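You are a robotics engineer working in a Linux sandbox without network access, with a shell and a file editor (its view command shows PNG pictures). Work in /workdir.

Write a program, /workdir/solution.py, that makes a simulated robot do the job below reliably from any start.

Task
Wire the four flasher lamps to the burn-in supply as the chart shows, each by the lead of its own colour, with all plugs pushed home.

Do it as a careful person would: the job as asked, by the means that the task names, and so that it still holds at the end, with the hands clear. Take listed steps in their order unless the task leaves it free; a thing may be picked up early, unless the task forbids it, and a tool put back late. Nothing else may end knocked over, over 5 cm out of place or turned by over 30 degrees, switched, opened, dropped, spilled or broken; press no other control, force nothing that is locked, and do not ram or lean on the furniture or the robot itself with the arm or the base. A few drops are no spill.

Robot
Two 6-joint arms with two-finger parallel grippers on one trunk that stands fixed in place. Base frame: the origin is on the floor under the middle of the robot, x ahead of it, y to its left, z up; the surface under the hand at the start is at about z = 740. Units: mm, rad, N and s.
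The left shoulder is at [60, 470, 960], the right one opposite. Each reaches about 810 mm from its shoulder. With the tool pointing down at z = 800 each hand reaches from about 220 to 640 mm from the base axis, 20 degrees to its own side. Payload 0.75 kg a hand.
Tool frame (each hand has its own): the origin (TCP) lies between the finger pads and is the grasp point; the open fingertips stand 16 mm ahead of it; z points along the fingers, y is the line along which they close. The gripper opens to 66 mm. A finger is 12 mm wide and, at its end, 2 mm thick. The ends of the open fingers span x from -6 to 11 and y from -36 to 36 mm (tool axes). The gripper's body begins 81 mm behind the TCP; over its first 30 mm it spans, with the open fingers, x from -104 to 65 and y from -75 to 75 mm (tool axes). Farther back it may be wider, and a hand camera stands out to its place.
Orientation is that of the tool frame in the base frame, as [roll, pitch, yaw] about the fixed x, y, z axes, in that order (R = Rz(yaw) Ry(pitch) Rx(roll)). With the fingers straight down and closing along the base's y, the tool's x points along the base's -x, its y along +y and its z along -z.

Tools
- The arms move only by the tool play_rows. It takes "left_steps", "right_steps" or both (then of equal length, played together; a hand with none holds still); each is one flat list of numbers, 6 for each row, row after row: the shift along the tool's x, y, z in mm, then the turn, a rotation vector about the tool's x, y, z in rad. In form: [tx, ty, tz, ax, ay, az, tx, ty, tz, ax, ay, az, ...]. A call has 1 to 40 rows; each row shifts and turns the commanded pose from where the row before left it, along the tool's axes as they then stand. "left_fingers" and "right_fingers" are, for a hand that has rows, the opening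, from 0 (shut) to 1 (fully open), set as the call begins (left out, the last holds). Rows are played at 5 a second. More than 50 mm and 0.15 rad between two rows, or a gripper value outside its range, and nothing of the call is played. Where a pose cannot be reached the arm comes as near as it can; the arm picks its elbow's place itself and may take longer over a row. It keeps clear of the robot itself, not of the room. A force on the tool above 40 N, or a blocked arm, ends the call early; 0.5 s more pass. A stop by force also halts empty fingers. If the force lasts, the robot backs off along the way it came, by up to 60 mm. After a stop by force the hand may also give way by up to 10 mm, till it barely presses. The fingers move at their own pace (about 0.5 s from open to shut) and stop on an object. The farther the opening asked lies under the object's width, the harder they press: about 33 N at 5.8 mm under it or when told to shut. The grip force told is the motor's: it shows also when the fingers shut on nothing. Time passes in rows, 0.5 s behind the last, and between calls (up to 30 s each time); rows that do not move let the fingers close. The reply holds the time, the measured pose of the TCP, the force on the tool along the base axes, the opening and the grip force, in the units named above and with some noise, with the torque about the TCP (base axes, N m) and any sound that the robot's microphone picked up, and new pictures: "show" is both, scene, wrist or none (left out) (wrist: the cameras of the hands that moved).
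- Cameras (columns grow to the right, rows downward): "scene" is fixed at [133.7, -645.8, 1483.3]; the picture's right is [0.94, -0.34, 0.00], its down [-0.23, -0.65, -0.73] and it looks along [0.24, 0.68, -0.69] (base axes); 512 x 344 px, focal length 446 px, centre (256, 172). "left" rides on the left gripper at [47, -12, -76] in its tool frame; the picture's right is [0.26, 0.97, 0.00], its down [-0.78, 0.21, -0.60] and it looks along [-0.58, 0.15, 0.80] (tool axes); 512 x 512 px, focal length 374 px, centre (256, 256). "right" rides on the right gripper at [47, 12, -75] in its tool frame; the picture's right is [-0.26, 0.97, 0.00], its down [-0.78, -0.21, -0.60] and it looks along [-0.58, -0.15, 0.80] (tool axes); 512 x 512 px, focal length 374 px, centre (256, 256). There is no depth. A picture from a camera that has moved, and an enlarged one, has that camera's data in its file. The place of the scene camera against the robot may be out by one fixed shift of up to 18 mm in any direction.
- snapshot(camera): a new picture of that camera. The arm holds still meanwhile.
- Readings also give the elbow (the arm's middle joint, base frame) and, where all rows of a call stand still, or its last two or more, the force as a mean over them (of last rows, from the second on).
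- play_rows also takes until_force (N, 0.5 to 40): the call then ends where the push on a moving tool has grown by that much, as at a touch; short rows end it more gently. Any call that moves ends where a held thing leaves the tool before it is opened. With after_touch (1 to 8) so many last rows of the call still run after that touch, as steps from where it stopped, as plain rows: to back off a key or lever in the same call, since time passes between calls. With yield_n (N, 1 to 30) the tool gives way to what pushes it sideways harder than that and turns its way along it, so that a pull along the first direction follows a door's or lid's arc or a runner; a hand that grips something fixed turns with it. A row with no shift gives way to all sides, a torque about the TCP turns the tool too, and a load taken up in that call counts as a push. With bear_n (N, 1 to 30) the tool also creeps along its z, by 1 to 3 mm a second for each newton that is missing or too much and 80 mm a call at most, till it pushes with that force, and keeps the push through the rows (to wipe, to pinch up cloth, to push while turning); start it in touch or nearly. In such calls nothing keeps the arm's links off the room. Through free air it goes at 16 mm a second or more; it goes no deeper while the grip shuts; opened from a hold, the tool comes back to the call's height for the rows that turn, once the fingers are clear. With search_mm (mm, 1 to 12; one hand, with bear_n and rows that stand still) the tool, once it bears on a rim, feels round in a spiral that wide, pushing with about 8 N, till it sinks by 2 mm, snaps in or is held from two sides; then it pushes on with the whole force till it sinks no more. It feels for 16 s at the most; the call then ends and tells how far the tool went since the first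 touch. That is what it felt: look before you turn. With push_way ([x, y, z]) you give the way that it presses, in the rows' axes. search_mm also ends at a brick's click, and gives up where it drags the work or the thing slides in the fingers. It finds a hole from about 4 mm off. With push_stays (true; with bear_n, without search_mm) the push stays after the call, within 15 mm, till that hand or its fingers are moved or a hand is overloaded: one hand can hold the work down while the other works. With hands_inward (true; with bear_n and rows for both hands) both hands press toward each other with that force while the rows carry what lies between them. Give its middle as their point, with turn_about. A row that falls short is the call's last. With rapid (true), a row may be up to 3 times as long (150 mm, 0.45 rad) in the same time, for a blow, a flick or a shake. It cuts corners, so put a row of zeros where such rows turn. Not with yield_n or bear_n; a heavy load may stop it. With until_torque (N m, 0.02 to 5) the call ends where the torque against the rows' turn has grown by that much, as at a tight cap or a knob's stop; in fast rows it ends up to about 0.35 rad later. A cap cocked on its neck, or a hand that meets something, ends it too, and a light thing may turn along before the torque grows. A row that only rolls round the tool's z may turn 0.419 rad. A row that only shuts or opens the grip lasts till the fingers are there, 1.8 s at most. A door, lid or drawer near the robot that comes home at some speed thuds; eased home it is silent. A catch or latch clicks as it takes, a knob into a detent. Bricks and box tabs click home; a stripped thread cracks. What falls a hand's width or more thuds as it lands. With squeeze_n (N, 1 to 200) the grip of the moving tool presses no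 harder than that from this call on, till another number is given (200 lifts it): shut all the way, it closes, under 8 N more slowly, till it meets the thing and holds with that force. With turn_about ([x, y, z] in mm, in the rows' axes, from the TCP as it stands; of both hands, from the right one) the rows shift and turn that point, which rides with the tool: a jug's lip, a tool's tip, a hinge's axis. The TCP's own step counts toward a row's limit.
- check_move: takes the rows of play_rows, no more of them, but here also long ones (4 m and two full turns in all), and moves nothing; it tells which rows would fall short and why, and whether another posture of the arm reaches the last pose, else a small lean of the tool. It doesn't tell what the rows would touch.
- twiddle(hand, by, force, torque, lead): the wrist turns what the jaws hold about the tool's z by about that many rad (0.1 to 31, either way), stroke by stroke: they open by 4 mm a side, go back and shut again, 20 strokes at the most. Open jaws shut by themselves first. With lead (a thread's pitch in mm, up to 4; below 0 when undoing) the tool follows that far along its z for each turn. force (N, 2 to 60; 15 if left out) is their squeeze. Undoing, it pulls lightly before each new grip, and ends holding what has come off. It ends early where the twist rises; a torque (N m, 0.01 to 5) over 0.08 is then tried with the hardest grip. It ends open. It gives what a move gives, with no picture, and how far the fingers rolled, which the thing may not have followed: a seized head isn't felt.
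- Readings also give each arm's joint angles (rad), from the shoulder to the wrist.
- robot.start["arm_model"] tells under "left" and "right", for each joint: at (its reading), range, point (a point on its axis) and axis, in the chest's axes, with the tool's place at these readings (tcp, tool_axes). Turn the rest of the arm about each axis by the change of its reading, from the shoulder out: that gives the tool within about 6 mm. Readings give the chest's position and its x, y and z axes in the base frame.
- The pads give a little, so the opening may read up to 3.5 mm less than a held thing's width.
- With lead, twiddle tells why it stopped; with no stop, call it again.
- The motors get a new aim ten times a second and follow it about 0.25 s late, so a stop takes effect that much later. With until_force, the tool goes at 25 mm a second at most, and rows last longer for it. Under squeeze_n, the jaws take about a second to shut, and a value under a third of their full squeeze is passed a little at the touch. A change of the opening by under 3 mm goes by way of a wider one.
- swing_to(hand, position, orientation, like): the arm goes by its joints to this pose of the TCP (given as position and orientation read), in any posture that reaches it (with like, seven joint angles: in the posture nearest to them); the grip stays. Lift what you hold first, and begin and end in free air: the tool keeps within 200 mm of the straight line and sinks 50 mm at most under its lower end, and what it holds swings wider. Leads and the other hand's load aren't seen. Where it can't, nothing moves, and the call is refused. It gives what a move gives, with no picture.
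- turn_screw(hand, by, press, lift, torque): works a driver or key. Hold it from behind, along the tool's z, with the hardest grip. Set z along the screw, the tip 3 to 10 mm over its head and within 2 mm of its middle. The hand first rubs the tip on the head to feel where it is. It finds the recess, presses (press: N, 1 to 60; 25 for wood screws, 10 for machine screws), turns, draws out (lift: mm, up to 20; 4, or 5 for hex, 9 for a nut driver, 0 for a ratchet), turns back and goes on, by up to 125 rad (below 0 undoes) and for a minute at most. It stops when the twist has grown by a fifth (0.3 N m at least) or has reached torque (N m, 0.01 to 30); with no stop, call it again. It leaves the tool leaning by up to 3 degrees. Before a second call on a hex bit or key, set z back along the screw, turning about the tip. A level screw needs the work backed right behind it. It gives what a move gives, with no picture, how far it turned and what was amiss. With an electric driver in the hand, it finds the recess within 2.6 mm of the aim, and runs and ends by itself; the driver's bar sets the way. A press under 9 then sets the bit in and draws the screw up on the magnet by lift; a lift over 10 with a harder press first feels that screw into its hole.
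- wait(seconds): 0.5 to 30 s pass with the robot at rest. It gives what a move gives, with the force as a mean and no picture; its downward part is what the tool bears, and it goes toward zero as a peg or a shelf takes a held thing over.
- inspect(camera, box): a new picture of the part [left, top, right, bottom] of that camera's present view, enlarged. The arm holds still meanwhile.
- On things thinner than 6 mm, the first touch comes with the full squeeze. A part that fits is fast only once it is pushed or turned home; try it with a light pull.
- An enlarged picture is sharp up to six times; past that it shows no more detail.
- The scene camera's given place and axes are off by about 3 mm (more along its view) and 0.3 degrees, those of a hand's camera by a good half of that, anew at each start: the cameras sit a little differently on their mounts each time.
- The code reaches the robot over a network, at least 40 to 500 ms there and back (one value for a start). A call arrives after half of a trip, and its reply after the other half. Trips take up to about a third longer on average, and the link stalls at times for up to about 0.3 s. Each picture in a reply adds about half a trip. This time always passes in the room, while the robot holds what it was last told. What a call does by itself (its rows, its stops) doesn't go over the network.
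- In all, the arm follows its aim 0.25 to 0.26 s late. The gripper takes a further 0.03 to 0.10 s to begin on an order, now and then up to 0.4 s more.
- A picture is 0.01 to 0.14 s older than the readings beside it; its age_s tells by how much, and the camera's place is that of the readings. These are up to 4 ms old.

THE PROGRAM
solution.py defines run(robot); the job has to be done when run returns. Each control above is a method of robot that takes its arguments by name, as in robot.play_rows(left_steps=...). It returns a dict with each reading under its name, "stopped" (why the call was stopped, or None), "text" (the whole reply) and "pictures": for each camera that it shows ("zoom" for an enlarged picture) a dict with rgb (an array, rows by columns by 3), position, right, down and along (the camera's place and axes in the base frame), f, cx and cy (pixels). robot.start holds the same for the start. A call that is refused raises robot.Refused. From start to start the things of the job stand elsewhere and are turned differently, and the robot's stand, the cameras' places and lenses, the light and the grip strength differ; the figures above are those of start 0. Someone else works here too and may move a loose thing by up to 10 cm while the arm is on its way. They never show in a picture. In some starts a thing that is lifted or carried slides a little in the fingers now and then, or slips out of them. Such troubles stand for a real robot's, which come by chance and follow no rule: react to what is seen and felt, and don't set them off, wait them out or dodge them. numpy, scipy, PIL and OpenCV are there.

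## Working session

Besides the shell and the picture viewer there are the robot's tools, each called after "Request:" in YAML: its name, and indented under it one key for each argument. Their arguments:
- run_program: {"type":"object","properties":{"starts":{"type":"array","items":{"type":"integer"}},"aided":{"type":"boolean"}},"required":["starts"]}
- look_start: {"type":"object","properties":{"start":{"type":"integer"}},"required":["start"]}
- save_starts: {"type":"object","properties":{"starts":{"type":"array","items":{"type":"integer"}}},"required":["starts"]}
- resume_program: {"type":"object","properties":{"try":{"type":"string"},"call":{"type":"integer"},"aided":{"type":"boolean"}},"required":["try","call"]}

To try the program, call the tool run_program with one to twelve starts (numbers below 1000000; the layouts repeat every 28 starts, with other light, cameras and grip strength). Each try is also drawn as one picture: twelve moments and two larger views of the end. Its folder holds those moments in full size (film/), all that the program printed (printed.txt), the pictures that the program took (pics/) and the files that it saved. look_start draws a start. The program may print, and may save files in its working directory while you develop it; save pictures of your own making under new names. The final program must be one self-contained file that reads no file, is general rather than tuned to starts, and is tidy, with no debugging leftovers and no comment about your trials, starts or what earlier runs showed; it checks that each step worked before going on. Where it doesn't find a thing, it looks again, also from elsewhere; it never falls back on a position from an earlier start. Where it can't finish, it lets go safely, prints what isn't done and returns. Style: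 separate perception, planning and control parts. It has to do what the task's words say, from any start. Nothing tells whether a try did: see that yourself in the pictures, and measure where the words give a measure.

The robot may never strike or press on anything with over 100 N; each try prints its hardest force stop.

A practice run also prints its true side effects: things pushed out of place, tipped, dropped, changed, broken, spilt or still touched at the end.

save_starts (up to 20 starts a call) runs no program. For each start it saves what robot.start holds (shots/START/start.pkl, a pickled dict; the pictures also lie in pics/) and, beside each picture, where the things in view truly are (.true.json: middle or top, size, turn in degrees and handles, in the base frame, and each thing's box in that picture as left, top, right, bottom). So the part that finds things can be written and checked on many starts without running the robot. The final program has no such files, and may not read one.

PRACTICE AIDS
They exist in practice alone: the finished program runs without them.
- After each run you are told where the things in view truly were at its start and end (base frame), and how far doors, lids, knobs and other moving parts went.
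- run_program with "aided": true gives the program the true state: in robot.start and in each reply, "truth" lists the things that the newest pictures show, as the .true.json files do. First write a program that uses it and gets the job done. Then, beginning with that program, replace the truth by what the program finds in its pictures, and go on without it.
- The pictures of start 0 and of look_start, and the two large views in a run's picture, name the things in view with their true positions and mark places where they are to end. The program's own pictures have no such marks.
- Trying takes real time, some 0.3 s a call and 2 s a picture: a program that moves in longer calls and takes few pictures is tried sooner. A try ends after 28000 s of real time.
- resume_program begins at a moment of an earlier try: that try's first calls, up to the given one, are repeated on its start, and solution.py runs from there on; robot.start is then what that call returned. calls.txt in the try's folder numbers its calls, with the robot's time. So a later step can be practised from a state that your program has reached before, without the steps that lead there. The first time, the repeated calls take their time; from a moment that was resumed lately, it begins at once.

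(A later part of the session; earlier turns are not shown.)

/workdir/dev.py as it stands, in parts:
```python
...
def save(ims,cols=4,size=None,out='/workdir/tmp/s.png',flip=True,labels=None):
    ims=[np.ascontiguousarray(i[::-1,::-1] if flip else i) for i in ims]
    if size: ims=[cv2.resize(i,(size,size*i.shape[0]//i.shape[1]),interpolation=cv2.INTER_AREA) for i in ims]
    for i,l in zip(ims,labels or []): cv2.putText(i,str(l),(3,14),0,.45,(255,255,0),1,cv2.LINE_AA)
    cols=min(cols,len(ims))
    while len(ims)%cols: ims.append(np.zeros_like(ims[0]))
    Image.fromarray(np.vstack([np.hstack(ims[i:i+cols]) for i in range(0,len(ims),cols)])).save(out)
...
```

View /workdir/runs/033_start200/film.png

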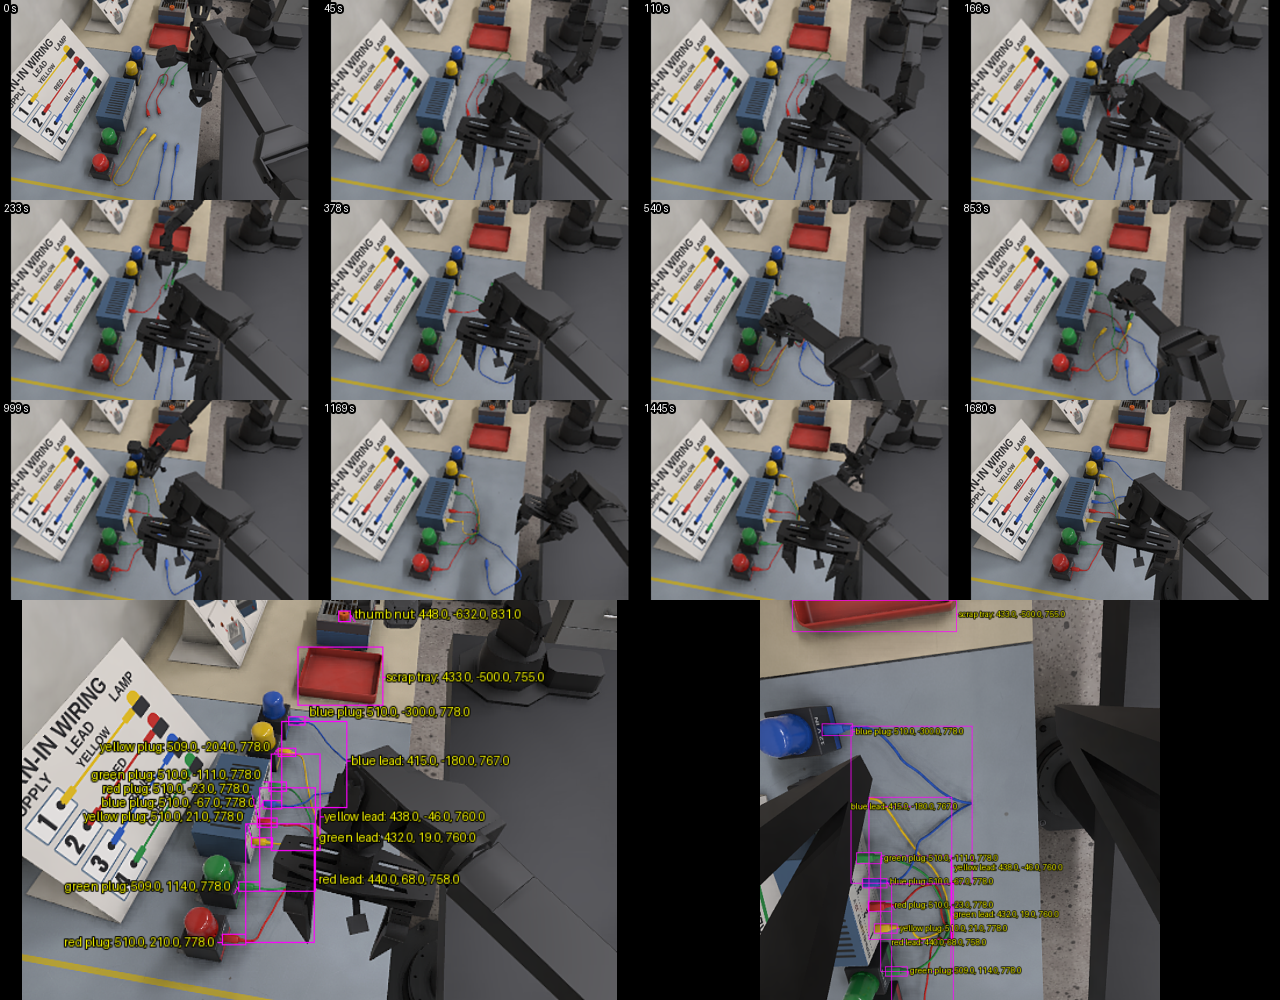

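```bash
cd /workdir && cat > ends.py <<'E'
import sys,glob
from PIL import Image, ImageDraw
run=sys.argv[1]
ds=sorted(glob.glob(f'runs/{run}_start*'))
W,H=400,270
cols=4
im=Image.new('RGB',(W*cols,H*((len(ds)+cols-1)//cols)))
for i,d in enumerate(ds):
    f=sorted(glob.glob(d+'/film/*.png'))[-1]
    a=Image.open(f).convert('RGB').resize((W,H),Image.LANCZOS)
    ImageDraw.Draw(a).text((4,4),d.split('start')[-1],fill=(255,0,255))
    im.paste(a,((i%cols)*W,(i//cols)*H))
im.save('tmp/ends.png')
E
python ends.py 033
```

```text
(no output)
```

View /workdir/tmp/ends.png

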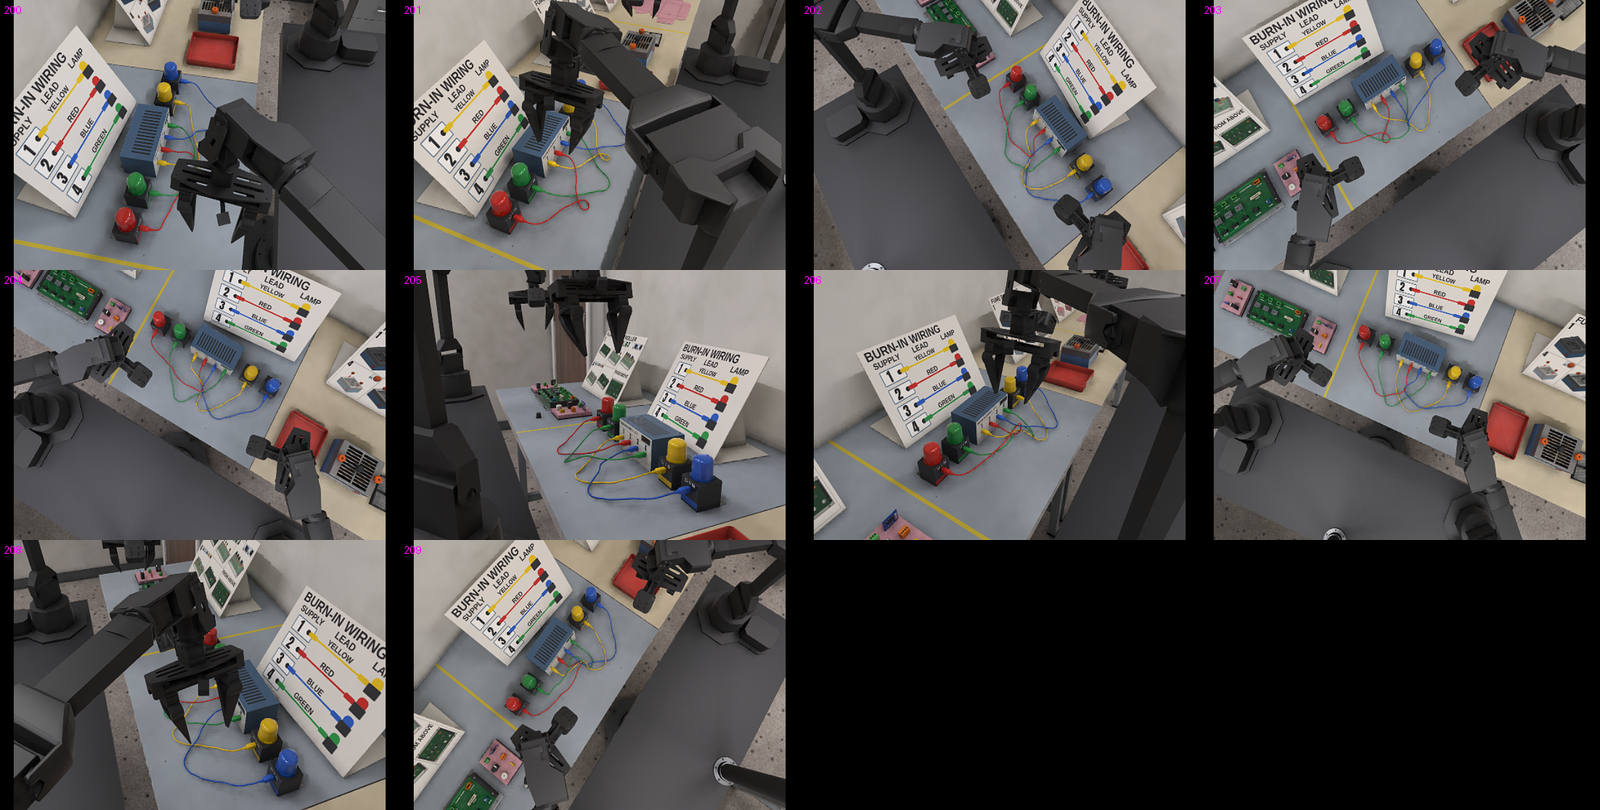

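Request:
run_program:
  starts: [210,211,212,213,214,215,216,217,218]

```text
start 210: the program ran to its end; ended at 1081 s after 558 calls; force stops 0; side effects: none; picture: runs/034_start210/film.png
truly, at the start (base frame, mm): blue lead middle [284.0, 225.0, 742.0]; blue plug middle [304.0, 103.0, 746.0], turned 117.0 degrees; blue plug middle [346.0, 118.0, 746.0], turned 118.0 degrees; yellow lead middle [438.0, 177.0, 742.0]; yellow plug middle [433.0, 53.0, 746.0], turned 108.0 degrees; yellow plug middle [477.0, 60.0, 746.0], turned 99.0 degrees; green lead middle [337.0, -188.0, 742.0]; green plug middle [308.0, -68.0, 746.0], turned -83.0 degrees; green plug middle [352.0, -66.0, 746.0], turned -93.0 degrees; red lead middle [471.0, -135.0, 742.0]; red plug middle [402.0, -33.0, 746.0], turned -60.0 degrees; red plug middle [442.0, -15.0, 746.0], turned -71.0 degrees; yellow fuse middle [439.0, 435.0, 760.0], turned 0.0 degrees
truly, at the end (base frame, mm): blue lead middle [409.0, -124.0, 754.0]; blue plug middle [510.0, -250.0, 778.0], turned 176.0 degrees; blue plug middle [510.0, -17.0, 778.0], turned -91.0 degrees; yellow lead middle [405.0, -55.0, 757.0]; yellow plug middle [510.0, -155.0, 778.0], turned 172.0 degrees; yellow plug middle [509.0, 70.0, 778.0], turned -140.0 degrees; green lead middle [405.0, 49.0, 763.0]; green plug middle [510.0, 165.0, 778.0], turned -105.0 degrees; green plug middle [509.0, -61.0, 777.0], turned -93.0 degrees; red lead middle [407.0, 138.0, 757.0]; red plug middle [510.0, 260.0, 778.0], turned -167.0 degrees; red plug middle [510.0, 27.0, 778.0], turned -91.0 degrees; scrap tray middle [433.0, -450.0, 755.0], turned -90.0 degrees; thumb nut middle [448.0, -582.0, 831.0], turned -90.0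 degrees
Trying again, as the fingers shut to 0.3 mm, which is not the green lead alone.
All four lamps are wired, and all eight plugs are home.

start 211: the program ran to its end; ended at 1089 s after 501 calls; force stops 0; side effects: none; picture: runs/034_start211/film.png
truly, at the start (base frame, mm): blue lead middle [347.0, 176.0, 743.0]; blue plug middle [326.0, 54.0, 746.0], turned 89.0 degrees; blue plug middle [370.0, 56.0, 746.0], turned -91.0 degrees; yellow lead middle [383.0, 133.0, 744.0]; yellow plug middle [425.0, 9.0, 746.0], turned 160.0 degrees; yellow plug middle [458.0, 46.0, 746.0], turned -167.0 degrees; green lead middle [339.0, -252.0, 742.0]; green plug middle [293.0, -137.0, 746.0], turned -75.0 degrees; green plug middle [336.0, -128.0, 746.0], turned -85.0 degrees; red lead middle [488.0, -203.0, 742.0]; red plug middle [436.0, -103.0, 746.0], turned -42.0 degrees; red plug middle [472.0, -78.0, 746.0], turned -64.0 degrees; yellow fuse middle [439.0, 435.0, 760.0], turned 0.0 degrees; orange terminal plug middle [483.0, 435.0, 760.0], turned 90.0 degrees; timer card middle [525.0, 435.0, 769.0], turned -90.0 degrees; black knob middle [353.0, 465.0, 749.0], turned -90.0 degrees
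truly, at the end (base frame, mm): blue lead middle [423.0, -119.0, 758.0]; blue plug middle [510.0, -17.0, 778.0], turned -96.0 degrees; blue plug middle [510.0, -249.0, 778.0], turned 89.0 degrees; yellow lead middle [405.0, -42.0, 755.0]; yellow plug middle [510.0, -155.0, 778.0], turned 58.0 degrees; yellow plug middle [509.0, 71.0, 777.0], turned 174.0 degrees; green lead middle [411.0, 55.0, 762.0]; green plug middle [510.0, 165.0, 778.0], turned 108.0 degrees; green plug middle [510.0, -61.0, 778.0], turned -87.0 degrees; red lead middle [406.0, 150.0, 757.0]; red plug middle [510.0, 260.0, 778.0], turned -97.0 degrees; red plug middle [510.0, 27.0, 778.0], turned 97.0 degrees; black knob middle [353.0, 465.0, 749.0], turned -90.0 degrees; scrap tray middle [433.0, -450.0, 755.0], turned -90.0 degrees; orange terminal plug middle [483.0, 435.0, 760.0], turned 90.0 degrees; buzzer middle [439.0, 481.0, 761.0], turned -90.0 degrees
Trying again, as the fingers shut to 0.3 mm, which is not the red lead alone.
Trying again, as the plug lies so in the hand that it can't go into the red lead's socket on the supply.
Trying again, as the fingers shut to 0.8 mm, which is not the red lead alone.
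All four lamps are wired, and all eight plugs are home.

start 212: the program ran to its end; ended at 1117 s after 472 calls; force stops 0; side effects: none; picture: runs/034_start212/film.png
truly, at the start (base frame, mm): blue lead middle [323.0, 228.0, 742.0]; yellow lead middle [447.0, 339.0, 742.0]; yellow plug middle [396.0, 238.0, 746.0], turned 35.0 degrees; yellow plug middle [433.0, 214.0, 746.0], turned 87.0 degrees; green lead middle [361.0, -143.0, 742.0]; green plug middle [310.0, -30.0, 746.0], turned -77.0 degrees; red lead middle [352.0, -205.0, 744.0]; red plug middle [372.0, -84.0, 746.0], turned 72.0 degrees; red plug middle [413.0, -96.0, 746.0], turned 68.0 degrees; yellow fuse middle [389.0, 485.0, 760.0], turned 0.0 degrees; orange terminal plug middle [433.0, 485.0, 760.0], turned 90.0 degrees; timer card middle [475.0, 485.0, 769.0], turned -90.0 degrees; buzzer middle [389.0, 531.0, 761.0], turned -90.0 degrees; parts holder middle [433.0, 508.0, 748.0], turned -90.0 degrees; relay middle [433.0, 531.0, 764.0], turned 90.0 degrees; black knob middle [303.0, 515.0, 749.0], turned -90.0 degrees
truly, at the end (base frame, mm): blue lead middle [356.0, -76.0, 758.0]; blue plug middle [460.0, -200.0, 778.0], turned -13.0 degrees; blue plug middle [460.0, 33.0, 777.0], turned 166.0 degrees; yellow lead middle [402.0, 46.0, 765.0]; yellow plug middle [460.0, 121.0, 778.0], turned -154.0 degrees; yellow plug middle [460.0, -104.0, 778.0], turned 91.0 degrees; green lead middle [354.0, 99.0, 758.0]; green plug middle [460.0, 215.0, 778.0], turned -101.0 degrees; green plug middle [460.0, -11.0, 778.0], turned -89.0 degrees; red lead middle [396.0, 213.0, 763.0]; red plug middle [460.0, 310.0, 778.0], turned -94.0 degrees; red plug middle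 [459.0, 77.0, 777.0], turned -96.0 degrees; scrap tray middle [383.0, -400.0, 755.0], turned -90.0 degrees; thumb nut middle [398.0, -532.0, 831.0], turned -90.0 degrees; orange terminal plug middle [433.0, 485.0, 760.0], turned 90.0 degrees; timer card middle [475.0, 485.0, 769.0], turned -90.0 degrees
Pushing the plug in the red lead's socket on the lamp home once more.
All four lamps are wired, and all eight plugs are home.

start 213: the program ran to its end; ended at 883 s after 436 calls; force stops 0; side effects: none; picture: runs/034_start213/film.png
truly, at the start (base frame, mm): blue lead middle [335.0, 151.0, 742.0]; blue plug middle [299.0, 33.0, 746.0], turned 90.0 degrees; blue plug middle [343.0, 28.0, 746.0], turned 90.0 degrees; yellow lead middle [457.0, 136.0, 742.0]; yellow plug middle [395.0, 35.0, 746.0], turned 64.0 degrees; yellow plug middle [433.0, 13.0, 746.0], turned 60.0 degrees; green lead middle [309.0, -196.0, 742.0]; green plug middle [293.0, -74.0, 746.0], turned -89.0 degrees; green plug middle [336.0, -76.0, 746.0], turned -99.0 degrees; red lead middle [401.0, -210.0, 742.0]; red plug middle [423.0, -89.0, 746.0], turned -105.0 degrees; red plug middle [464.0, -104.0, 746.0], turned -116.0 degrees; yellow fuse middle [439.0, 435.0, 760.0], turned 0.0 degrees; timer card middle [525.0, 435.0, 769.0], turned -90.0 degrees; parts holder middle [483.0, 458.0, 748.0], turned -90.0 degrees; scrap tray middle [433.0, -450.0, 755.0], turned -90.0 degrees
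truly, at the end (base frame, mm): blue lead middle [407.0, -126.0, 757.0]; blue plug middle [510.0, -250.0, 778.0], turned 101.0 degrees; blue plug middle [510.0, -17.0, 778.0], turned -90.0 degrees; yellow lead middle [407.0, -35.0, 758.0]; yellow plug middle [510.0, -155.0, 778.0], turned -90.0 degrees; yellow plug middle [510.0, 71.0, 778.0], turned -104.0 degrees; green lead middle [404.0, 54.0, 756.0]; green plug middle [510.0, 165.0, 778.0], turned 160.0 degrees; green plug middle [509.0, -61.0, 777.0], turned 172.0 degrees; red lead middle [433.0, 140.0, 763.0]; red plug middle [510.0, 260.0, 778.0], turned 90.0 degrees; red plug middle [510.0, 27.0, 778.0], turned -89.0 degrees; scrap tray middle [433.0, -450.0, 755.0], turned -90.0 degrees
All four lamps are wired, and all eight plugs are home.

start 214: the program ran to its end; ended at 1032 s after 501 calls; force stops 0; side effects: none; picture: runs/034_start214/film.png
truly, at the start (base frame, mm): blue lead middle [329.0, 268.0, 742.0]; blue plug middle [279.0, 155.0, 746.0], turned 83.0 degrees; blue plug middle [321.0, 145.0, 746.0], turned 82.0 degrees; yellow lead middle [459.0, 306.0, 742.0]; yellow plug middle [469.0, 183.0, 746.0], turned 115.0 degrees; yellow plug middle [511.0, 195.0, 746.0], turned 107.0 degrees; green lead middle [454.0, 35.0, 742.0]; green plug middle [368.0, 124.0, 746.0], turned -54.0 degrees; green plug middle [405.0, 149.0, 746.0], turned -60.0 degrees; red lead middle [488.0, -100.0, 743.0]; red plug middle [436.0, -2.0, 746.0], turned -37.0 degrees; red plug middle [470.0, 25.0, 746.0], turned -119.0 degrees; scrap tray middle [433.0, -350.0, 755.0], turned -90.0 degrees
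truly, at the end (base frame, mm): blue lead middle [405.0, -32.0, 759.0]; blue plug middle [510.0, -150.0, 778.0], turned -99.0 degrees; blue plug middle [510.0, 83.0, 778.0], turned -139.0 degrees; yellow lead middle [452.0, 107.0, 769.0]; yellow plug middle [510.0, -55.0, 778.0], turned -90.0 degrees; yellow plug middle [510.0, 171.0, 778.0], turned -9.0 degrees; green lead middle [445.0, 187.0, 759.0]; green plug middle [510.0, 265.0, 778.0], turned -89.0 degrees; green plug middle [509.0, 40.0, 778.0], turned 90.0 degrees; red lead middle [451.0, 234.0, 769.0]; red plug middle [510.0, 127.0, 778.0], turned 76.0 degrees; red plug middle [510.0, 359.0, 778.0], turned -88.0 degrees; scrap tray middle [433.0, -350.0, 755.0], turned -90.0 degrees; filter guard middle [448.0, -555.0, 830.0], turned -90.0 degrees; fume extractor middle [448.0, -555.0, 787.0], turned -90.0 degrees
All four lamps are wired, and all eight plugs are home.

start 215: the program ran to its end; ended at 1102 s after 535 calls; force stops 0; side effects: none; picture: runs/034_start215/film.png
truly, at the start (base frame, mm): blue lead middle [244.0, 163.0, 742.0]; yellow lead middle [332.0, 157.0, 742.0]; yellow plug middle [352.0, 38.0, 746.0], turned 107.0 degrees; yellow plug middle [395.0, 49.0, 746.0], turned 108.0 degrees; green lead middle [334.0, -160.0, 742.0]; red lead middle [397.0, -268.0, 742.0]; red plug middle [419.0, -146.0, 746.0], turned -95.0 degrees; orange terminal plug middle [433.0, 335.0, 760.0], turned 90.0 degrees; parts holder middle [433.0, 358.0, 748.0], turned -90.0 degrees; buzzer middle [389.0, 381.0, 761.0], turned -90.0 degrees; scrap tray middle [383.0, -550.0, 755.0], turned -90.0 degrees; wiring chart middle [730.0, -5.0, 873.0], turned -85.0 degrees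; green terminal plug middle [477.0, 381.0, 760.0], turned -90.0 degrees
truly, at the end (base frame, mm): blue lead middle [361.0, -229.0, 758.0]; blue plug middle [459.0, -351.0, 777.0], turned 105.0 degrees; blue plug middle [460.0, -117.0, 777.0], turned 32.0 degrees; yellow lead middle [355.0, -141.0, 755.0]; yellow plug middle [460.0, -255.0, 778.0], turned 98.0 degrees; yellow plug middle [460.0, -29.0, 777.0], turned 156.0 degrees; green lead middle [355.0, -44.0, 758.0]; green plug middle [460.0, 65.0, 778.0], turned -92.0 degrees; green plug middle [460.0, -161.0, 778.0], turned -158.0 degrees; red lead middle [355.0, 43.0, 757.0]; red plug middle [460.0, 160.0, 777.0], turned -175.0 degrees; red plug middle [460.0, -73.0, 778.0], turned -103.0 degrees; buzzer middle [389.0, 381.0, 761.0], turned -90.0 degrees; relay middle [433.0, 381.0, 764.0], turned 90.0 degrees; parts holder middle [433.0, 358.0, 748.0], turned -90.0 degrees; scrap tray middle [383.0, -550.0, 755.0], turned -90.0 degrees
Trying again, as the red lead is not where it was seen.
Pushing the plug in the yellow lead's socket on the supply home once more.
Pushing the plug in the green lead's socket on the supply home once more.
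Pushing the plug in the red lead's socket on the supply home once more.
Pushing the plug in the yellow lead's socket on the lamp home once more.
All four lamps are wired, and all eight plugs are home.

start 216: the program ran to its end; ended at 1260 s after 543 calls; force stops 0; side effects: none; picture: runs/034_start216/film.png
truly, at the start (base frame, mm): blue lead middle [390.0, 202.0, 742.0]; blue plug middle [320.0, 100.0, 746.0], turned 68.0 degrees; blue plug middle [360.0, 83.0, 746.0], turned 88.0 degrees; yellow lead middle [464.0, 271.0, 743.0]; yellow plug middle [415.0, 160.0, 746.0], turned -101.0 degrees; yellow plug middle [454.0, 147.0, 746.0], turned 80.0 degrees; green lead middle [328.0, -215.0, 742.0]; green plug middle [320.0, -92.0, 746.0], turned -93.0 degrees; green plug middle [364.0, -97.0, 746.0], turned -103.0 degrees; red lead middle [430.0, -135.0, 742.0]; red plug middle [359.0, -34.0, 746.0], turned -59.0 degrees; red plug middle [399.0, -15.0, 746.0], turned -70.0 degrees; yellow fuse middle [439.0, 435.0, 760.0], turned 0.0 degrees; orange terminal plug middle [483.0, 435.0, 760.0], turned 90.0 degrees; timer card middle [525.0, 435.0, 769.0], turned -90.0 degrees
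truly, at the end (base frame, mm): blue lead middle [451.0, -161.0, 763.0]; blue plug middle [510.0, -17.0, 778.0], turned -90.0 degrees; blue plug middle [509.0, -250.0, 777.0], turned 93.0 degrees; yellow lead middle [407.0, -39.0, 755.0]; yellow plug middle [510.0, -155.0, 778.0], turned 104.0 degrees; yellow plug middle [510.0, 71.0, 778.0], turned 108.0 degrees; green lead middle [402.0, 58.0, 759.0]; green plug middle [510.0, 165.0, 778.0], turned 179.0 degrees; green plug middle [509.0, -60.0, 778.0], turned -89.0 degrees; red lead middle [418.0, 144.0, 762.0]; red plug middle [509.0, 259.0, 778.0], turned -97.0 degrees; red plug middle [509.0, 27.0, 777.0], turned 90.0 degrees; black knob middle [353.0, 465.0, 749.0], turned -90.0 degrees; buzzer middle [439.0, 481.0, 761.0], turned -90.0 degrees; scrap tray middle [433.0, -450.0, 755.0], turned -90.0 degrees; relay middle [483.0, 481.0, 764.0], turned 90.0 degrees
All four lamps are wired, and all eight plugs are home.

start 217: the program ran to its end; ended at 961 s after 438 calls; force stops 0; side effects: none; picture: runs/034_start217/film.png
truly, at the start (base frame, mm): blue lead middle [318.0, 78.0, 742.0]; blue plug middle [272.0, -36.0, 746.0], turned 85.0 degrees; blue plug middle [315.0, -45.0, 746.0], turned 85.0 degrees; yellow lead middle [389.0, 95.0, 742.0]; yellow plug middle [371.0, -27.0, 746.0], turned 102.0 degrees; yellow plug middle [415.0, -25.0, 746.0], turned 93.0 degrees; green lead middle [283.0, -340.0, 742.0]; green plug middle [309.0, -217.0, 746.0], turned -83.0 degrees; red lead middle [379.0, -245.0, 742.0]; red plug middle [411.0, -126.0, 746.0], turned -109.0 degrees; red plug middle [451.0, -145.0, 746.0], turned -121.0 degrees; orange terminal plug middle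 [433.0, 385.0, 760.0], turned 90.0 degrees; timer card middle [475.0, 385.0, 769.0], turned -90.0 degrees; buzzer middle [389.0, 431.0, 761.0], turned -90.0 degrees; parts holder middle [433.0, 408.0, 748.0], turned -90.0 degrees; relay middle [433.0, 431.0, 764.0], turned 90.0 degrees
truly, at the end (base frame, mm): blue lead middle [355.0, -184.0, 758.0]; blue plug middle [459.0, -300.0, 778.0], turned 98.0 degrees; blue plug middle [459.0, -67.0, 777.0], turned 175.0 degrees; yellow lead middle [355.0, -89.0, 755.0]; yellow plug middle [460.0, -205.0, 777.0], turned 174.0 degrees; yellow plug middle [460.0, 21.0, 778.0], turned 95.0 degrees; green lead middle [354.0, 9.0, 758.0]; green plug middle [460.0, 115.0, 778.0], turned -88.0 degrees; green plug middle [460.0, -111.0, 778.0], turned 151.0 degrees; red lead middle [355.0, 91.0, 757.0]; red plug middle [460.0, 210.0, 777.0], turned -171.0 degrees; red plug middle [460.0, -23.0, 778.0], turned 103.0 degrees; parts holder middle [433.0, 408.0, 748.0], turned -90.0 degrees; scrap tray middle [383.0, -500.0, 755.0], turned -90.0 degrees; thumb nut middle [398.0, -632.0, 831.0], turned -90.0 degrees
All four lamps are wired, and all eight plugs are home.

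start 218: the program ran to its end; ended at 978 s after 436 calls; force stops 0; side effects: none; picture: runs/034_start218/film.png
truly, at the start (base frame, mm): blue lead middle [263.0, 154.0, 742.0]; blue plug middle [229.0, 35.0, 746.0], turned 91.0 degrees; blue plug middle [273.0, 31.0, 746.0], turned 91.0 degrees; yellow lead middle [347.0, 235.0, 742.0]; yellow plug middle [397.0, 123.0, 746.0], turned 134.0 degrees; yellow plug middle [433.0, 147.0, 746.0], turned 126.0 degrees; green lead middle [281.0, -353.0, 742.0]; green plug middle [269.0, -241.0, 746.0], turned -68.0 degrees; green plug middle [312.0, -230.0, 746.0], turned -87.0 degrees; red lead middle [381.0, -170.0, 742.0]; red plug middle [400.0, -48.0, 746.0], turned -103.0 degrees; red plug middle [442.0, -63.0, 746.0], turned -115.0 degrees; yellow fuse middle [389.0, 385.0, 760.0], turned 0.0 degrees
truly, at the end (base frame, mm): blue lead middle [387.0, -145.0, 765.0]; blue plug middle [460.0, -67.0, 778.0], turned 100.0 degrees; blue plug middle [460.0, -299.0, 778.0], turned 85.0 degrees; yellow lead middle [376.0, -92.0, 758.0]; yellow plug middle [460.0, 21.0, 778.0], turned -165.0 degrees; yellow plug middle [460.0, -205.0, 778.0], turned -177.0 degrees; green lead middle [354.0, 10.0, 759.0]; green plug middle [460.0, 115.0, 778.0], turned -89.0 degrees; green plug middle [460.0, -111.0, 778.0], turned -112.0 degrees; red lead middle [384.0, 48.0, 763.0]; red plug middle [460.0, 210.0, 778.0], turned -90.0 degrees; red plug middle [460.0, -23.0, 777.0], turned 158.0 degrees; orange terminal plug middle [433.0, 385.0, 760.0], turned 90.0 degrees; buzzer middle [389.0, 431.0, 761.0], turned -90.0 degrees; black knob middle [303.0, 415.0, 749.0], turned -90.0 degrees; timer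 card middle [475.0, 385.0, 769.0], turned -90.0 degrees
All four lamps are wired, and all eight plugs are home.
```

```bash
cd /workdir && cmp final.py solution.py && echo same && python ends.py 034
```

```text
same
```

View /workdir/tmp/ends.png

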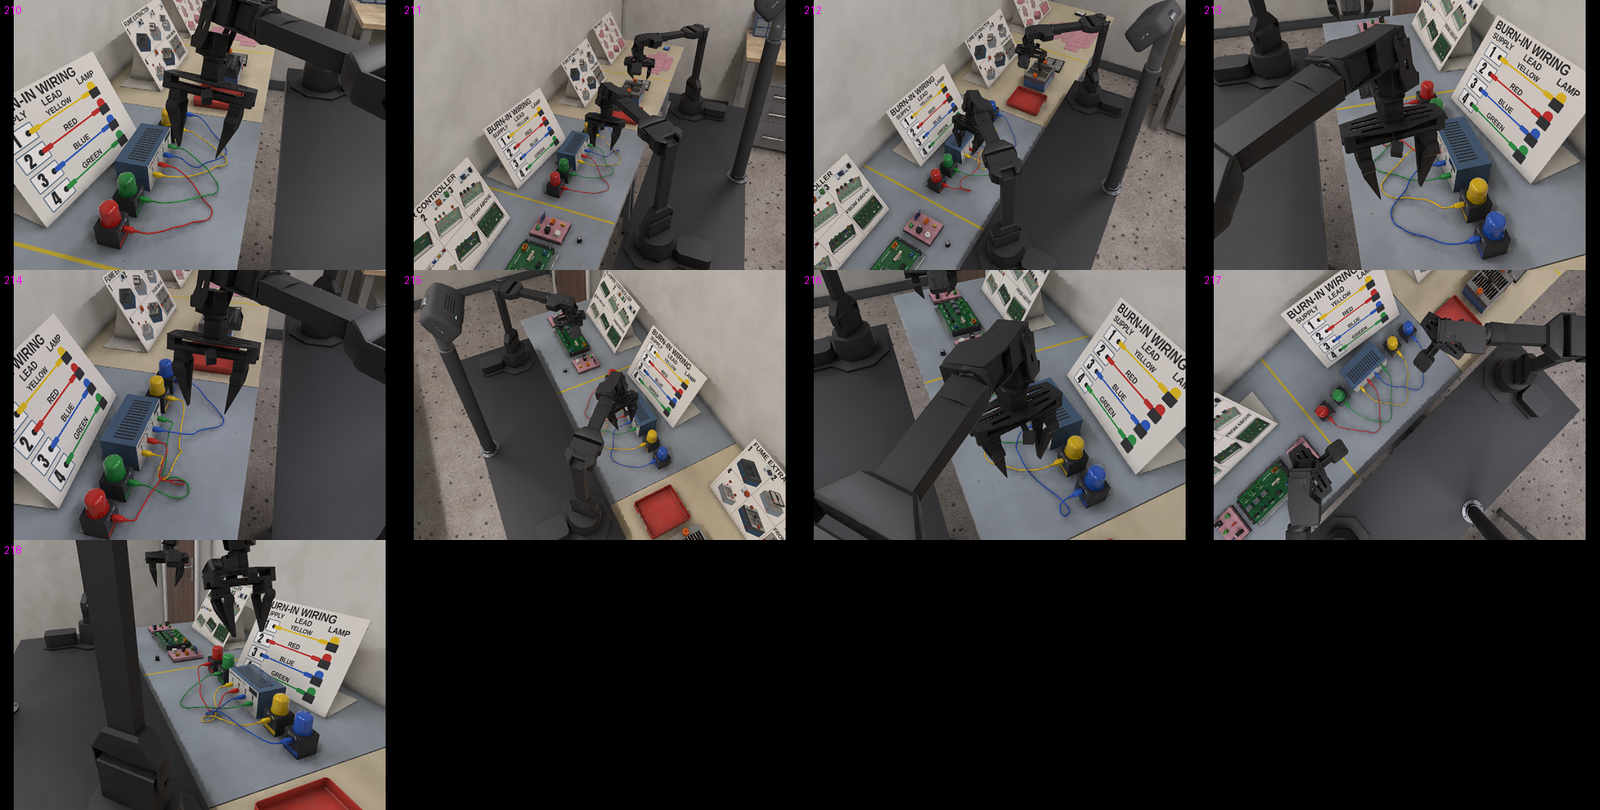

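Request:
run_program:
  starts: [219,220,221,222,223,224,225,226,227]

```text
start 219: the program ran to its end; ended at 973 s after 454 calls; force stops 1, the hardest at 42 N; side effects: none; picture: runs/035_start219/film.png
truly, at the start (base frame, mm): blue lead middle [304.0, 47.0, 742.0]; blue plug middle [302.0, -77.0, 746.0], turned 106.0 degrees; blue plug middle [346.0, -69.0, 746.0], turned 106.0 degrees; yellow lead middle [416.0, 101.0, 742.0]; yellow plug middle [390.0, -20.0, 746.0], turned 98.0 degrees; yellow plug middle [434.0, -21.0, 746.0], turned 90.0 degrees; green lead middle [333.0, -412.0, 742.0]; green plug middle [333.0, -297.0, 746.0], turned -80.0 degrees; green plug middle [377.0, -293.0, 746.0], turned -94.0 degrees; red lead middle [422.0, -222.0, 742.0]; red plug middle [402.0, -100.0, 746.0], turned -85.0 degrees; red plug middle [446.0, -101.0, 746.0], turned -96.0 degrees; yellow fuse middle [439.0, 335.0, 760.0], turned 0.0 degrees; orange terminal plug middle [483.0, 335.0, 760.0], turned 90.0 degrees; black knob middle [353.0, 365.0, 749.0], turned -90.0 degrees; timer card middle [525.0, 335.0, 769.0], turned -90.0 degrees
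truly, at the end (base frame, mm): blue lead middle [434.0, -224.0, 761.0]; blue plug middle [510.0, -117.0, 778.0], turned -104.0 degrees; blue plug middle [510.0, -350.0, 777.0], turned 99.0 degrees; yellow lead middle [404.0, -141.0, 756.0]; yellow plug middle [510.0, -255.0, 777.0], turned 105.0 degrees; yellow plug middle [510.0, -29.0, 778.0], turned 92.0 degrees; green lead middle [421.0, -86.0, 765.0]; green plug middle [510.0, 65.0, 778.0], turned -90.0 degrees; green plug middle [510.0, -161.0, 778.0], turned 165.0 degrees; red lead middle [405.0, 46.0, 757.0]; red plug middle [510.0, 160.0, 778.0], turned -117.0 degrees; red plug middle [509.0, -73.0, 777.0], turned -152.0 degrees; orange terminal plug middle [483.0, 335.0, 760.0], turned 90.0 degrees; relay middle [483.0, 381.0, 764.0], turned 90.0 degrees; timer card middle [525.0, 335.0, 769.0], turned -90.0 degrees; parts holder middle [483.0, 358.0, 748.0], turned -90.0 degrees
Trying again, as the red lead is not where it was seen.
Trying again, as the red lead is not where it was seen.
Trying again, as the right arm was stopped: stopped in row 6 (right hand): the force on the tool passed its limit at 42 N (the readings are from after the stop); the commanded pose is now the measured one.
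Trying again, as the fingers shut to 0.0 mm, which is not the red lead alone.
All four lamps are wired, and all eight plugs are home.

start 220: the program ran to its end; ended at 879 s after 428 calls; force stops 0; side effects: none; picture: runs/035_start220/film.png
truly, at the start (base frame, mm): blue lead middle [350.0, 186.0, 742.0]; blue plug middle [265.0, 97.0, 746.0], turned 60.0 degrees; blue plug middle [301.0, 73.0, 746.0], turned 68.0 degrees; yellow lead middle [447.0, 193.0, 743.0]; yellow plug middle [422.0, 84.0, 746.0], turned 39.0 degrees; yellow plug middle [451.0, 67.0, 746.0], turned 91.0 degrees; green lead middle [307.0, -212.0, 744.0]; green plug middle [271.0, -96.0, 746.0], turned 111.0 degrees; green plug middle [314.0, -89.0, 746.0], turned 101.0 degrees; red lead middle [339.0, -182.0, 743.0]; red plug middle [387.0, -69.0, 746.0], turned -51.0 degrees; red plug middle [424.0, -93.0, 746.0], turned -54.0 degrees; scrap tray middle [383.0, -450.0, 755.0], turned -90.0 degrees
truly, at the end (base frame, mm): blue lead middle [356.0, -127.0, 756.0]; blue plug middle [460.0, -250.0, 777.0], turned 103.0 degrees; blue plug middle [460.0, -17.0, 778.0], turned 96.0 degrees; yellow lead middle [356.0, -52.0, 757.0]; yellow plug middle [460.0, -155.0, 778.0], turned 86.0 degrees; yellow plug middle [460.0, 71.0, 778.0], turned -166.0 degrees; green lead middle [355.0, 53.0, 757.0]; green plug middle [460.0, 165.0, 778.0], turned -177.0 degrees; green plug middle [460.0, -61.0, 778.0], turned 174.0 degrees; red lead middle [355.0, 141.0, 758.0]; red plug middle [460.0, 260.0, 778.0], turned -89.0 degrees; red plug middle [460.0, 27.0, 778.0], turned -96.0 degrees; scrap tray middle [383.0, -450.0, 755.0], turned -90.0 degrees; thumb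 nut middle [398.0, -582.0, 831.0], turned -90.0 degrees; filter guard middle [398.0, -655.0, 830.0], turned -90.0 degrees
Trying again, as something is in the way of the left hand.
All four lamps are wired, and all eight plugs are home.

start 221: the program ran to its end; ended at 1094 s after 474 calls; force stops 0; side effects: none; picture: runs/035_start221/film.png
truly, at the start (base frame, mm): blue lead middle [241.0, 271.0, 742.0]; blue plug middle [256.0, 149.0, 746.0], turned 114.0 degrees; blue plug middle [298.0, 162.0, 746.0], turned 114.0 degrees; yellow lead middle [380.0, 292.0, 742.0]; yellow plug middle [395.0, 169.0, 746.0], turned 117.0 degrees; yellow plug middle [437.0, 182.0, 746.0], turned 109.0 degrees; green lead middle [298.0, -195.0, 742.0]; green plug middle [260.0, -78.0, 746.0], turned -79.0 degrees; green plug middle [304.0, -72.0, 746.0], turned -89.0 degrees; red lead middle [427.0, -222.0, 742.0]; red plug middle [397.0, -102.0, 746.0], turned -80.0 degrees; red plug middle [441.0, -99.0, 746.0], turned -91.0 degrees; yellow fuse middle [389.0, 485.0, 760.0], turned 0.0 degrees; timer card middle [475.0, 485.0, 769.0], turned -90.0 degrees; orange terminal plug middle [433.0, 485.0, 760.0], turned 90.0 degrees; relay middle [433.0, 531.0, 764.0], turned 90.0 degrees
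truly, at the end (base frame, mm): blue lead middle [355.0, -80.0, 758.0]; blue plug middle [460.0, -200.0, 778.0], turned 151.0 degrees; blue plug middle [460.0, 33.0, 778.0], turned -76.0 degrees; yellow lead middle [354.0, 11.0, 757.0]; yellow plug middle [460.0, -105.0, 778.0], turned 91.0 degrees; yellow plug middle [460.0, 121.0, 778.0], turned -135.0 degrees; green lead middle [355.0, 110.0, 765.0]; green plug middle [460.0, 215.0, 778.0], turned -97.0 degrees; green plug middle [460.0, -11.0, 778.0], turned 93.0 degrees; red lead middle [372.0, 194.0, 759.0]; red plug middle [459.0, 77.0, 778.0], turned -95.0 degrees; red plug middle [460.0, 310.0, 778.0], turned -90.0 degrees; scrap tray middle [383.0, -400.0, 755.0], turned -90.0 degrees; parts holder middle [433.0, 508.0, 748.0], turned -90.0 degrees; fume extractor middle [398.0, -605.0, 787.0], turned -90.0 degrees
All four lamps are wired, and all eight plugs are home.

start 222: the program ran to its end; ended at 857 s after 386 calls; force stops 0; side effects: none; picture: runs/035_start222/film.png
truly, at the start (base frame, mm): blue lead middle [249.0, 60.0, 740.0]; blue plug middle [297.0, -53.0, 746.0], turned -132.0 degrees; blue plug middle [333.0, -29.0, 746.0], turned -157.0 degrees; yellow lead middle [443.0, 149.0, 742.0]; yellow plug middle [402.0, 33.0, 746.0], turned 91.0 degrees; yellow plug middle [445.0, 26.0, 746.0], turned 82.0 degrees; green lead middle [275.0, -238.0, 742.0]; green plug middle [287.0, -115.0, 746.0], turned -124.0 degrees; green plug middle [329.0, -127.0, 746.0], turned -125.0 degrees; red lead middle [359.0, -341.0, 742.0]; red plug middle [408.0, -227.0, 746.0], turned -118.0 degrees; red plug middle [444.0, -252.0, 746.0], turned -129.0 degrees; orange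 terminal plug middle [483.0, 335.0, 760.0], turned 90.0 degrees; timer card middle [525.0, 335.0, 769.0], turned -90.0 degrees; parts holder middle [483.0, 358.0, 748.0], turned -90.0 degrees; scrap tray middle [433.0, -550.0, 755.0], turned -90.0 degrees
truly, at the end (base frame, mm): blue lead middle [405.0, -233.0, 757.0]; blue plug middle [510.0, -350.0, 778.0], turned 94.0 degrees; blue plug middle [510.0, -117.0, 778.0], turned 161.0 degrees; yellow lead middle [433.0, -103.0, 757.0]; yellow plug middle [510.0, -255.0, 778.0], turned 94.0 degrees; yellow plug middle [510.0, -29.0, 778.0], turned 94.0 degrees; green lead middle [404.0, -46.0, 759.0]; green plug middle [509.0, 66.0, 777.0], turned -96.0 degrees; green plug middle [510.0, -161.0, 778.0], turned -112.0 degrees; red lead middle [438.0, 31.0, 764.0]; red plug middle [510.0, 160.0, 778.0], turned 91.0 degrees; red plug middle [510.0, -73.0, 778.0], turned 160.0 degrees; orange terminal plug middle [483.0, 335.0, 760.0], turned 90.0 degrees; parts holder middle [483.0, 358.0, 748.0], turned -90.0 degrees; scrap tray middle [433.0, -550.0, 755.0], turned -90.0 degrees
All four lamps are wired, and all eight plugs are home.

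start 223: the program ran to its end; ended at 947 s after 422 calls; force stops 0; side effects: none; picture: runs/035_start223/film.png
truly, at the start (base frame, mm): blue lead middle [246.0, 246.0, 739.0]; blue plug middle [297.0, 134.0, 746.0], turned -126.0 degrees; blue plug middle [333.0, 159.0, 746.0], turned -148.0 degrees; yellow lead middle [426.0, 210.0, 742.0]; yellow plug middle [456.0, 91.0, 746.0], turned 124.0 degrees; yellow plug middle [496.0, 109.0, 746.0], turned 116.0 degrees; green lead middle [313.0, -265.0, 742.0]; green plug middle [284.0, -144.0, 746.0], turned -84.0 degrees; green plug middle [328.0, -142.0, 746.0], turned -93.0 degrees; red lead middle [399.0, -110.0, 742.0]; red plug middle [371.0, 10.0, 746.0], turned -81.0 degrees; red plug middle [415.0, 12.0, 746.0], turned -92.0 degrees; orange terminal plug middle [483.0, 435.0, 760.0], turned 90.0 degrees; black knob middle [353.0, 465.0, 749.0], turned -90.0 degrees; timer card middle [525.0, 435.0, 769.0], turned -90.0 degrees; scrap tray middle [433.0, -450.0, 755.0], turned -90.0 degrees
truly, at the end (base frame, mm): blue lead middle [405.0, -131.0, 758.0]; blue plug middle [510.0, -250.0, 778.0], turned 172.0 degrees; blue plug middle [510.0, -17.0, 778.0], turned -93.0 degrees; yellow lead middle [404.0, -40.0, 757.0]; yellow plug middle [510.0, -155.0, 778.0], turned 140.0 degrees; yellow plug middle [510.0, 71.0, 778.0], turned -174.0 degrees; green lead middle [403.0, 52.0, 758.0]; green plug middle [510.0, 165.0, 778.0], turned 169.0 degrees; green plug middle [510.0, -61.0, 777.0], turned -106.0 degrees; red lead middle [405.0, 142.0, 757.0]; red plug middle [510.0, 260.0, 777.0], turned -105.0 degrees; red plug middle [510.0, 27.0, 778.0], turned -91.0 degrees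; scrap tray middle [433.0, -450.0, 755.0], turned -90.0 degrees
All four lamps are wired, and all eight plugs are home.

start 224: the program ran to its end; ended at 1196 s after 578 calls; force stops 0; side effects: none; picture: runs/035_start224/film.png
truly, at the start (base frame, mm): blue lead middle [336.0, 239.0, 742.0]; blue plug middle [332.0, 115.0, 746.0], turned 105.0 degrees; blue plug middle [375.0, 122.0, 746.0], turned 105.0 degrees; yellow lead middle [490.0, 100.0, 742.0]; yellow plug middle [434.0, 2.0, 746.0], turned 52.0 degrees; yellow plug middle [470.0, -24.0, 746.0], turned 60.0 degrees; green lead middle [427.0, -312.0, 742.0]; green plug middle [379.0, -198.0, 746.0], turned -72.0 degrees; green plug middle [421.0, -188.0, 746.0], turned -86.0 degrees; red lead middle [395.0, -178.0, 744.0]; red plug middle [373.0, -57.0, 746.0], turned -104.0 degrees; red plug middle [417.0, -60.0, 746.0], turned -72.0 degrees; scrap tray middle [433.0, -500.0, 755.0], turned -90.0 degrees
truly, at the end (base frame, mm): blue lead middle [405.0, -184.0, 757.0]; blue plug middle [510.0, -300.0, 778.0], turned 97.0 degrees; blue plug middle [510.0, -67.0, 777.0], turned -137.0 degrees; yellow lead middle [442.0, -62.0, 773.0]; yellow plug middle [510.0, -205.0, 778.0], turned -88.0 degrees; yellow plug middle [510.0, 21.0, 778.0], turned -89.0 degrees; green lead middle [406.0, 15.0, 755.0]; green plug middle [509.0, 114.0, 778.0], turned -118.0 degrees; green plug middle [510.0, -111.0, 778.0], turned 165.0 degrees; red lead middle [412.0, 73.0, 759.0]; red plug middle [510.0, 210.0, 778.0], turned 150.0 degrees; red plug middle [509.0, -23.0, 778.0], turned -98.0 degrees; buzzer middle [439.0, 431.0, 761.0], turned -90.0 degrees; orange terminal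 plug middle [483.0, 385.0, 760.0], turned 90.0 degrees; relay middle [483.0, 431.0, 764.0], turned 90.0 degrees; timer card middle [525.0, 385.0, 769.0], turned -90.0 degrees
Trying again, as the plug lies so in the hand that it can't go into the blue lead's socket on the supply.
Trying again, as the yellow lead is not where it was seen.
The plug has come out of the red lead's socket on the lamp.
All four lamps are wired, and all eight plugs are home.

start 225: the program ran to its end; ended at 874 s after 366 calls; force stops 0; side effects: none; picture: runs/035_start225/film.png
truly, at the start (base frame, mm): blue lead middle [264.0, 129.0, 742.0]; blue plug middle [296.0, 10.0, 746.0], turned -162.0 degrees; blue plug middle [335.0, 29.0, 746.0], turned -173.0 degrees; yellow lead middle [393.0, 151.0, 742.0]; yellow plug middle [395.0, 27.0, 746.0], turned 111.0 degrees; yellow plug middle [438.0, 36.0, 746.0], turned 103.0 degrees; green lead middle [245.0, -268.0, 738.0]; green plug middle [288.0, -152.0, 746.0], turned 131.0 degrees; green plug middle [326.0, -175.0, 746.0], turned 152.0 degrees; red lead middle [443.0, -208.0, 742.0]; red plug middle [423.0, -87.0, 746.0], turned -85.0 degrees; red plug middle [467.0, -87.0, 746.0], turned -96.0 degrees; black knob middle [353.0, 415.0, 749.0], turned -90.0 degrees; orange terminal plug middle [483.0, 385.0, 760.0], turned 90.0 degrees; timer card middle [525.0, 385.0, 769.0], turned -90.0 degrees; buzzer middle [439.0, 431.0, 761.0], turned -90.0 degrees
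truly, at the end (base frame, mm): blue lead middle [405.0, -184.0, 759.0]; blue plug middle [510.0, -300.0, 778.0], turned 95.0 degrees; blue plug middle [510.0, -67.0, 778.0], turned 6.0 degrees; yellow lead middle [434.0, -45.0, 764.0]; yellow plug middle [509.0, -204.0, 778.0], turned 140.0 degrees; yellow plug middle [510.0, 21.0, 778.0], turned 94.0 degrees; green lead middle [404.0, 1.0, 759.0]; green plug middle [510.0, 115.0, 778.0], turned -169.0 degrees; green plug middle [510.0, -111.0, 778.0], turned 43.0 degrees; red lead middle [424.0, 62.0, 760.0]; red plug middle [510.0, 210.0, 778.0], turned -168.0 degrees; red plug middle [510.0, -23.0, 778.0], turned -92.0 degrees; black knob middle [353.0, 415.0, 749.0], turned -90.0 degrees; buzzer middle [439.0, 431.0, 761.0], turned -90.0 degrees; orange terminal plug middle [483.0, 385.0, 760.0], turned 90.0 degrees; relay middle [483.0, 431.0, 764.0], turned 90.0 degrees
All four lamps are wired, and all eight plugs are home.

start 226: the program ran to its end; ended at 929 s after 472 calls; force stops 1, the hardest at 40 N; side effects: none; picture: runs/035_start226/film.png
truly, at the start (base frame, mm): blue lead middle [305.0, 323.0, 742.0]; blue plug middle [281.0, 202.0, 746.0], turned 96.0 degrees; blue plug middle [325.0, 201.0, 746.0], turned 95.0 degrees; yellow lead middle [453.0, 340.0, 742.0]; yellow plug middle [396.0, 240.0, 746.0], turned 55.0 degrees; yellow plug middle [432.0, 215.0, 746.0], turned 58.0 degrees; green lead middle [339.0, -17.0, 742.0]; green plug middle [392.0, 94.0, 746.0], turned -123.0 degrees; green plug middle [428.0, 68.0, 746.0], turned -132.0 degrees; red lead middle [417.0, -198.0, 742.0]; red plug middle [358.0, -89.0, 746.0], turned -66.0 degrees;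 red plug middle [400.0, -76.0, 746.0], turned -77.0 degrees; scrap tray middle [383.0, -400.0, 755.0], turned -90.0 degrees; wiring chart middle [749.0, 26.0, 873.0], turned -86.0 degrees
truly, at the end (base frame, mm): blue lead middle [357.0, -88.0, 758.0]; blue plug middle [460.0, -200.0, 778.0], turned 111.0 degrees; blue plug middle [460.0, 33.0, 777.0], turned -174.0 degrees; yellow lead middle [361.0, 19.0, 754.0]; yellow plug middle [460.0, -105.0, 778.0], turned 67.0 degrees; yellow plug middle [460.0, 121.0, 778.0], turned 176.0 degrees; green lead middle [363.0, 75.0, 757.0]; green plug middle [460.0, 215.0, 778.0], turned 114.0 degrees; green plug middle [460.0, -11.0, 778.0], turned 96.0 degrees; red lead middle [356.0, 190.0, 758.0]; red plug middle [459.0, 310.0, 779.0], turned -79.0 degrees; red plug middle [460.0, 77.0, 778.0], turned -92.0 degrees; scrap tray middle [383.0, -400.0, 755.0], turned -90.0 degrees; timer card middle [475.0, 485.0, 769.0], turned -90.0 degrees; filter guard middle [398.0, -605.0, 830.0], turned -90.0 degrees; parts holder middle [433.0, 508.0, 748.0], turned -90.0 degrees
Trying again, as the left arm was stopped: stopped in row 1 (left hand): the force on the tool passed its limit at 40 N (the readings are from after the stop); the commanded pose is now the measured one.
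All four lamps are wired, and all eight plugs are home.

start 227: the program ran to its end; ended at 875 s after 429 calls; force stops 0; side effects: none; picture: runs/035_start227/film.png
truly, at the start (base frame, mm): blue lead middle [380.0, 185.0, 742.0]; blue plug middle [323.0, 76.0, 746.0], turned 79.0 degrees; blue plug middle [365.0, 63.0, 746.0], turned 79.0 degrees; yellow lead middle [456.0, 284.0, 742.0]; yellow plug middle [439.0, 162.0, 746.0], turned 102.0 degrees; yellow plug middle [483.0, 163.0, 746.0], turned 94.0 degrees; green lead middle [382.0, -114.0, 743.0]; green plug middle [308.0, -14.0, 746.0], turned -73.0 degrees; green plug middle [348.0, 3.0, 746.0], turned -143.0 degrees; red lead middle [447.0, -193.0, 743.0]; red plug middle [409.0, -76.0, 746.0], turned -38.0 degrees; red plug middle [436.0, -73.0, 746.0], turned -50.0 degrees; yellow fuse middle [439.0, 435.0, 760.0], turned 0.0 degrees; orange terminal plug middle [483.0, 435.0, 760.0], turned 90.0 degrees; timer card middle [525.0, 435.0, 769.0], turned -90.0 degrees; black knob middle [353.0, 465.0, 749.0], turned -90.0 degrees
truly, at the end (base frame, mm): blue lead middle [419.0, -104.0, 758.0]; blue plug middle [510.0, -250.0, 778.0], turned -137.0 degrees; blue plug middle [510.0, -17.0, 778.0], turned 92.0 degrees; yellow lead middle [404.0, -33.0, 758.0]; yellow plug middle [510.0, -155.0, 778.0], turned -167.0 degrees; yellow plug middle [510.0, 71.0, 778.0], turned -139.0 degrees; green lead middle [404.0, 51.0, 756.0]; green plug middle [510.0, 165.0, 778.0], turned -119.0 degrees; green plug middle [510.0, -61.0, 778.0], turned 163.0 degrees; red lead middle [417.0, 113.0, 759.0]; red plug middle [510.0, 260.0, 778.0], turned -87.0 degrees; red plug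 middle [510.0, 27.0, 778.0], turned -91.0 degrees; scrap tray middle [433.0, -450.0, 755.0], turned -90.0 degrees; thumb nut middle [448.0, -582.0, 831.0], turned -90.0 degrees
Trying again, as the lead slipped in the left hand.
All four lamps are wired, and all eight plugs are home.
```

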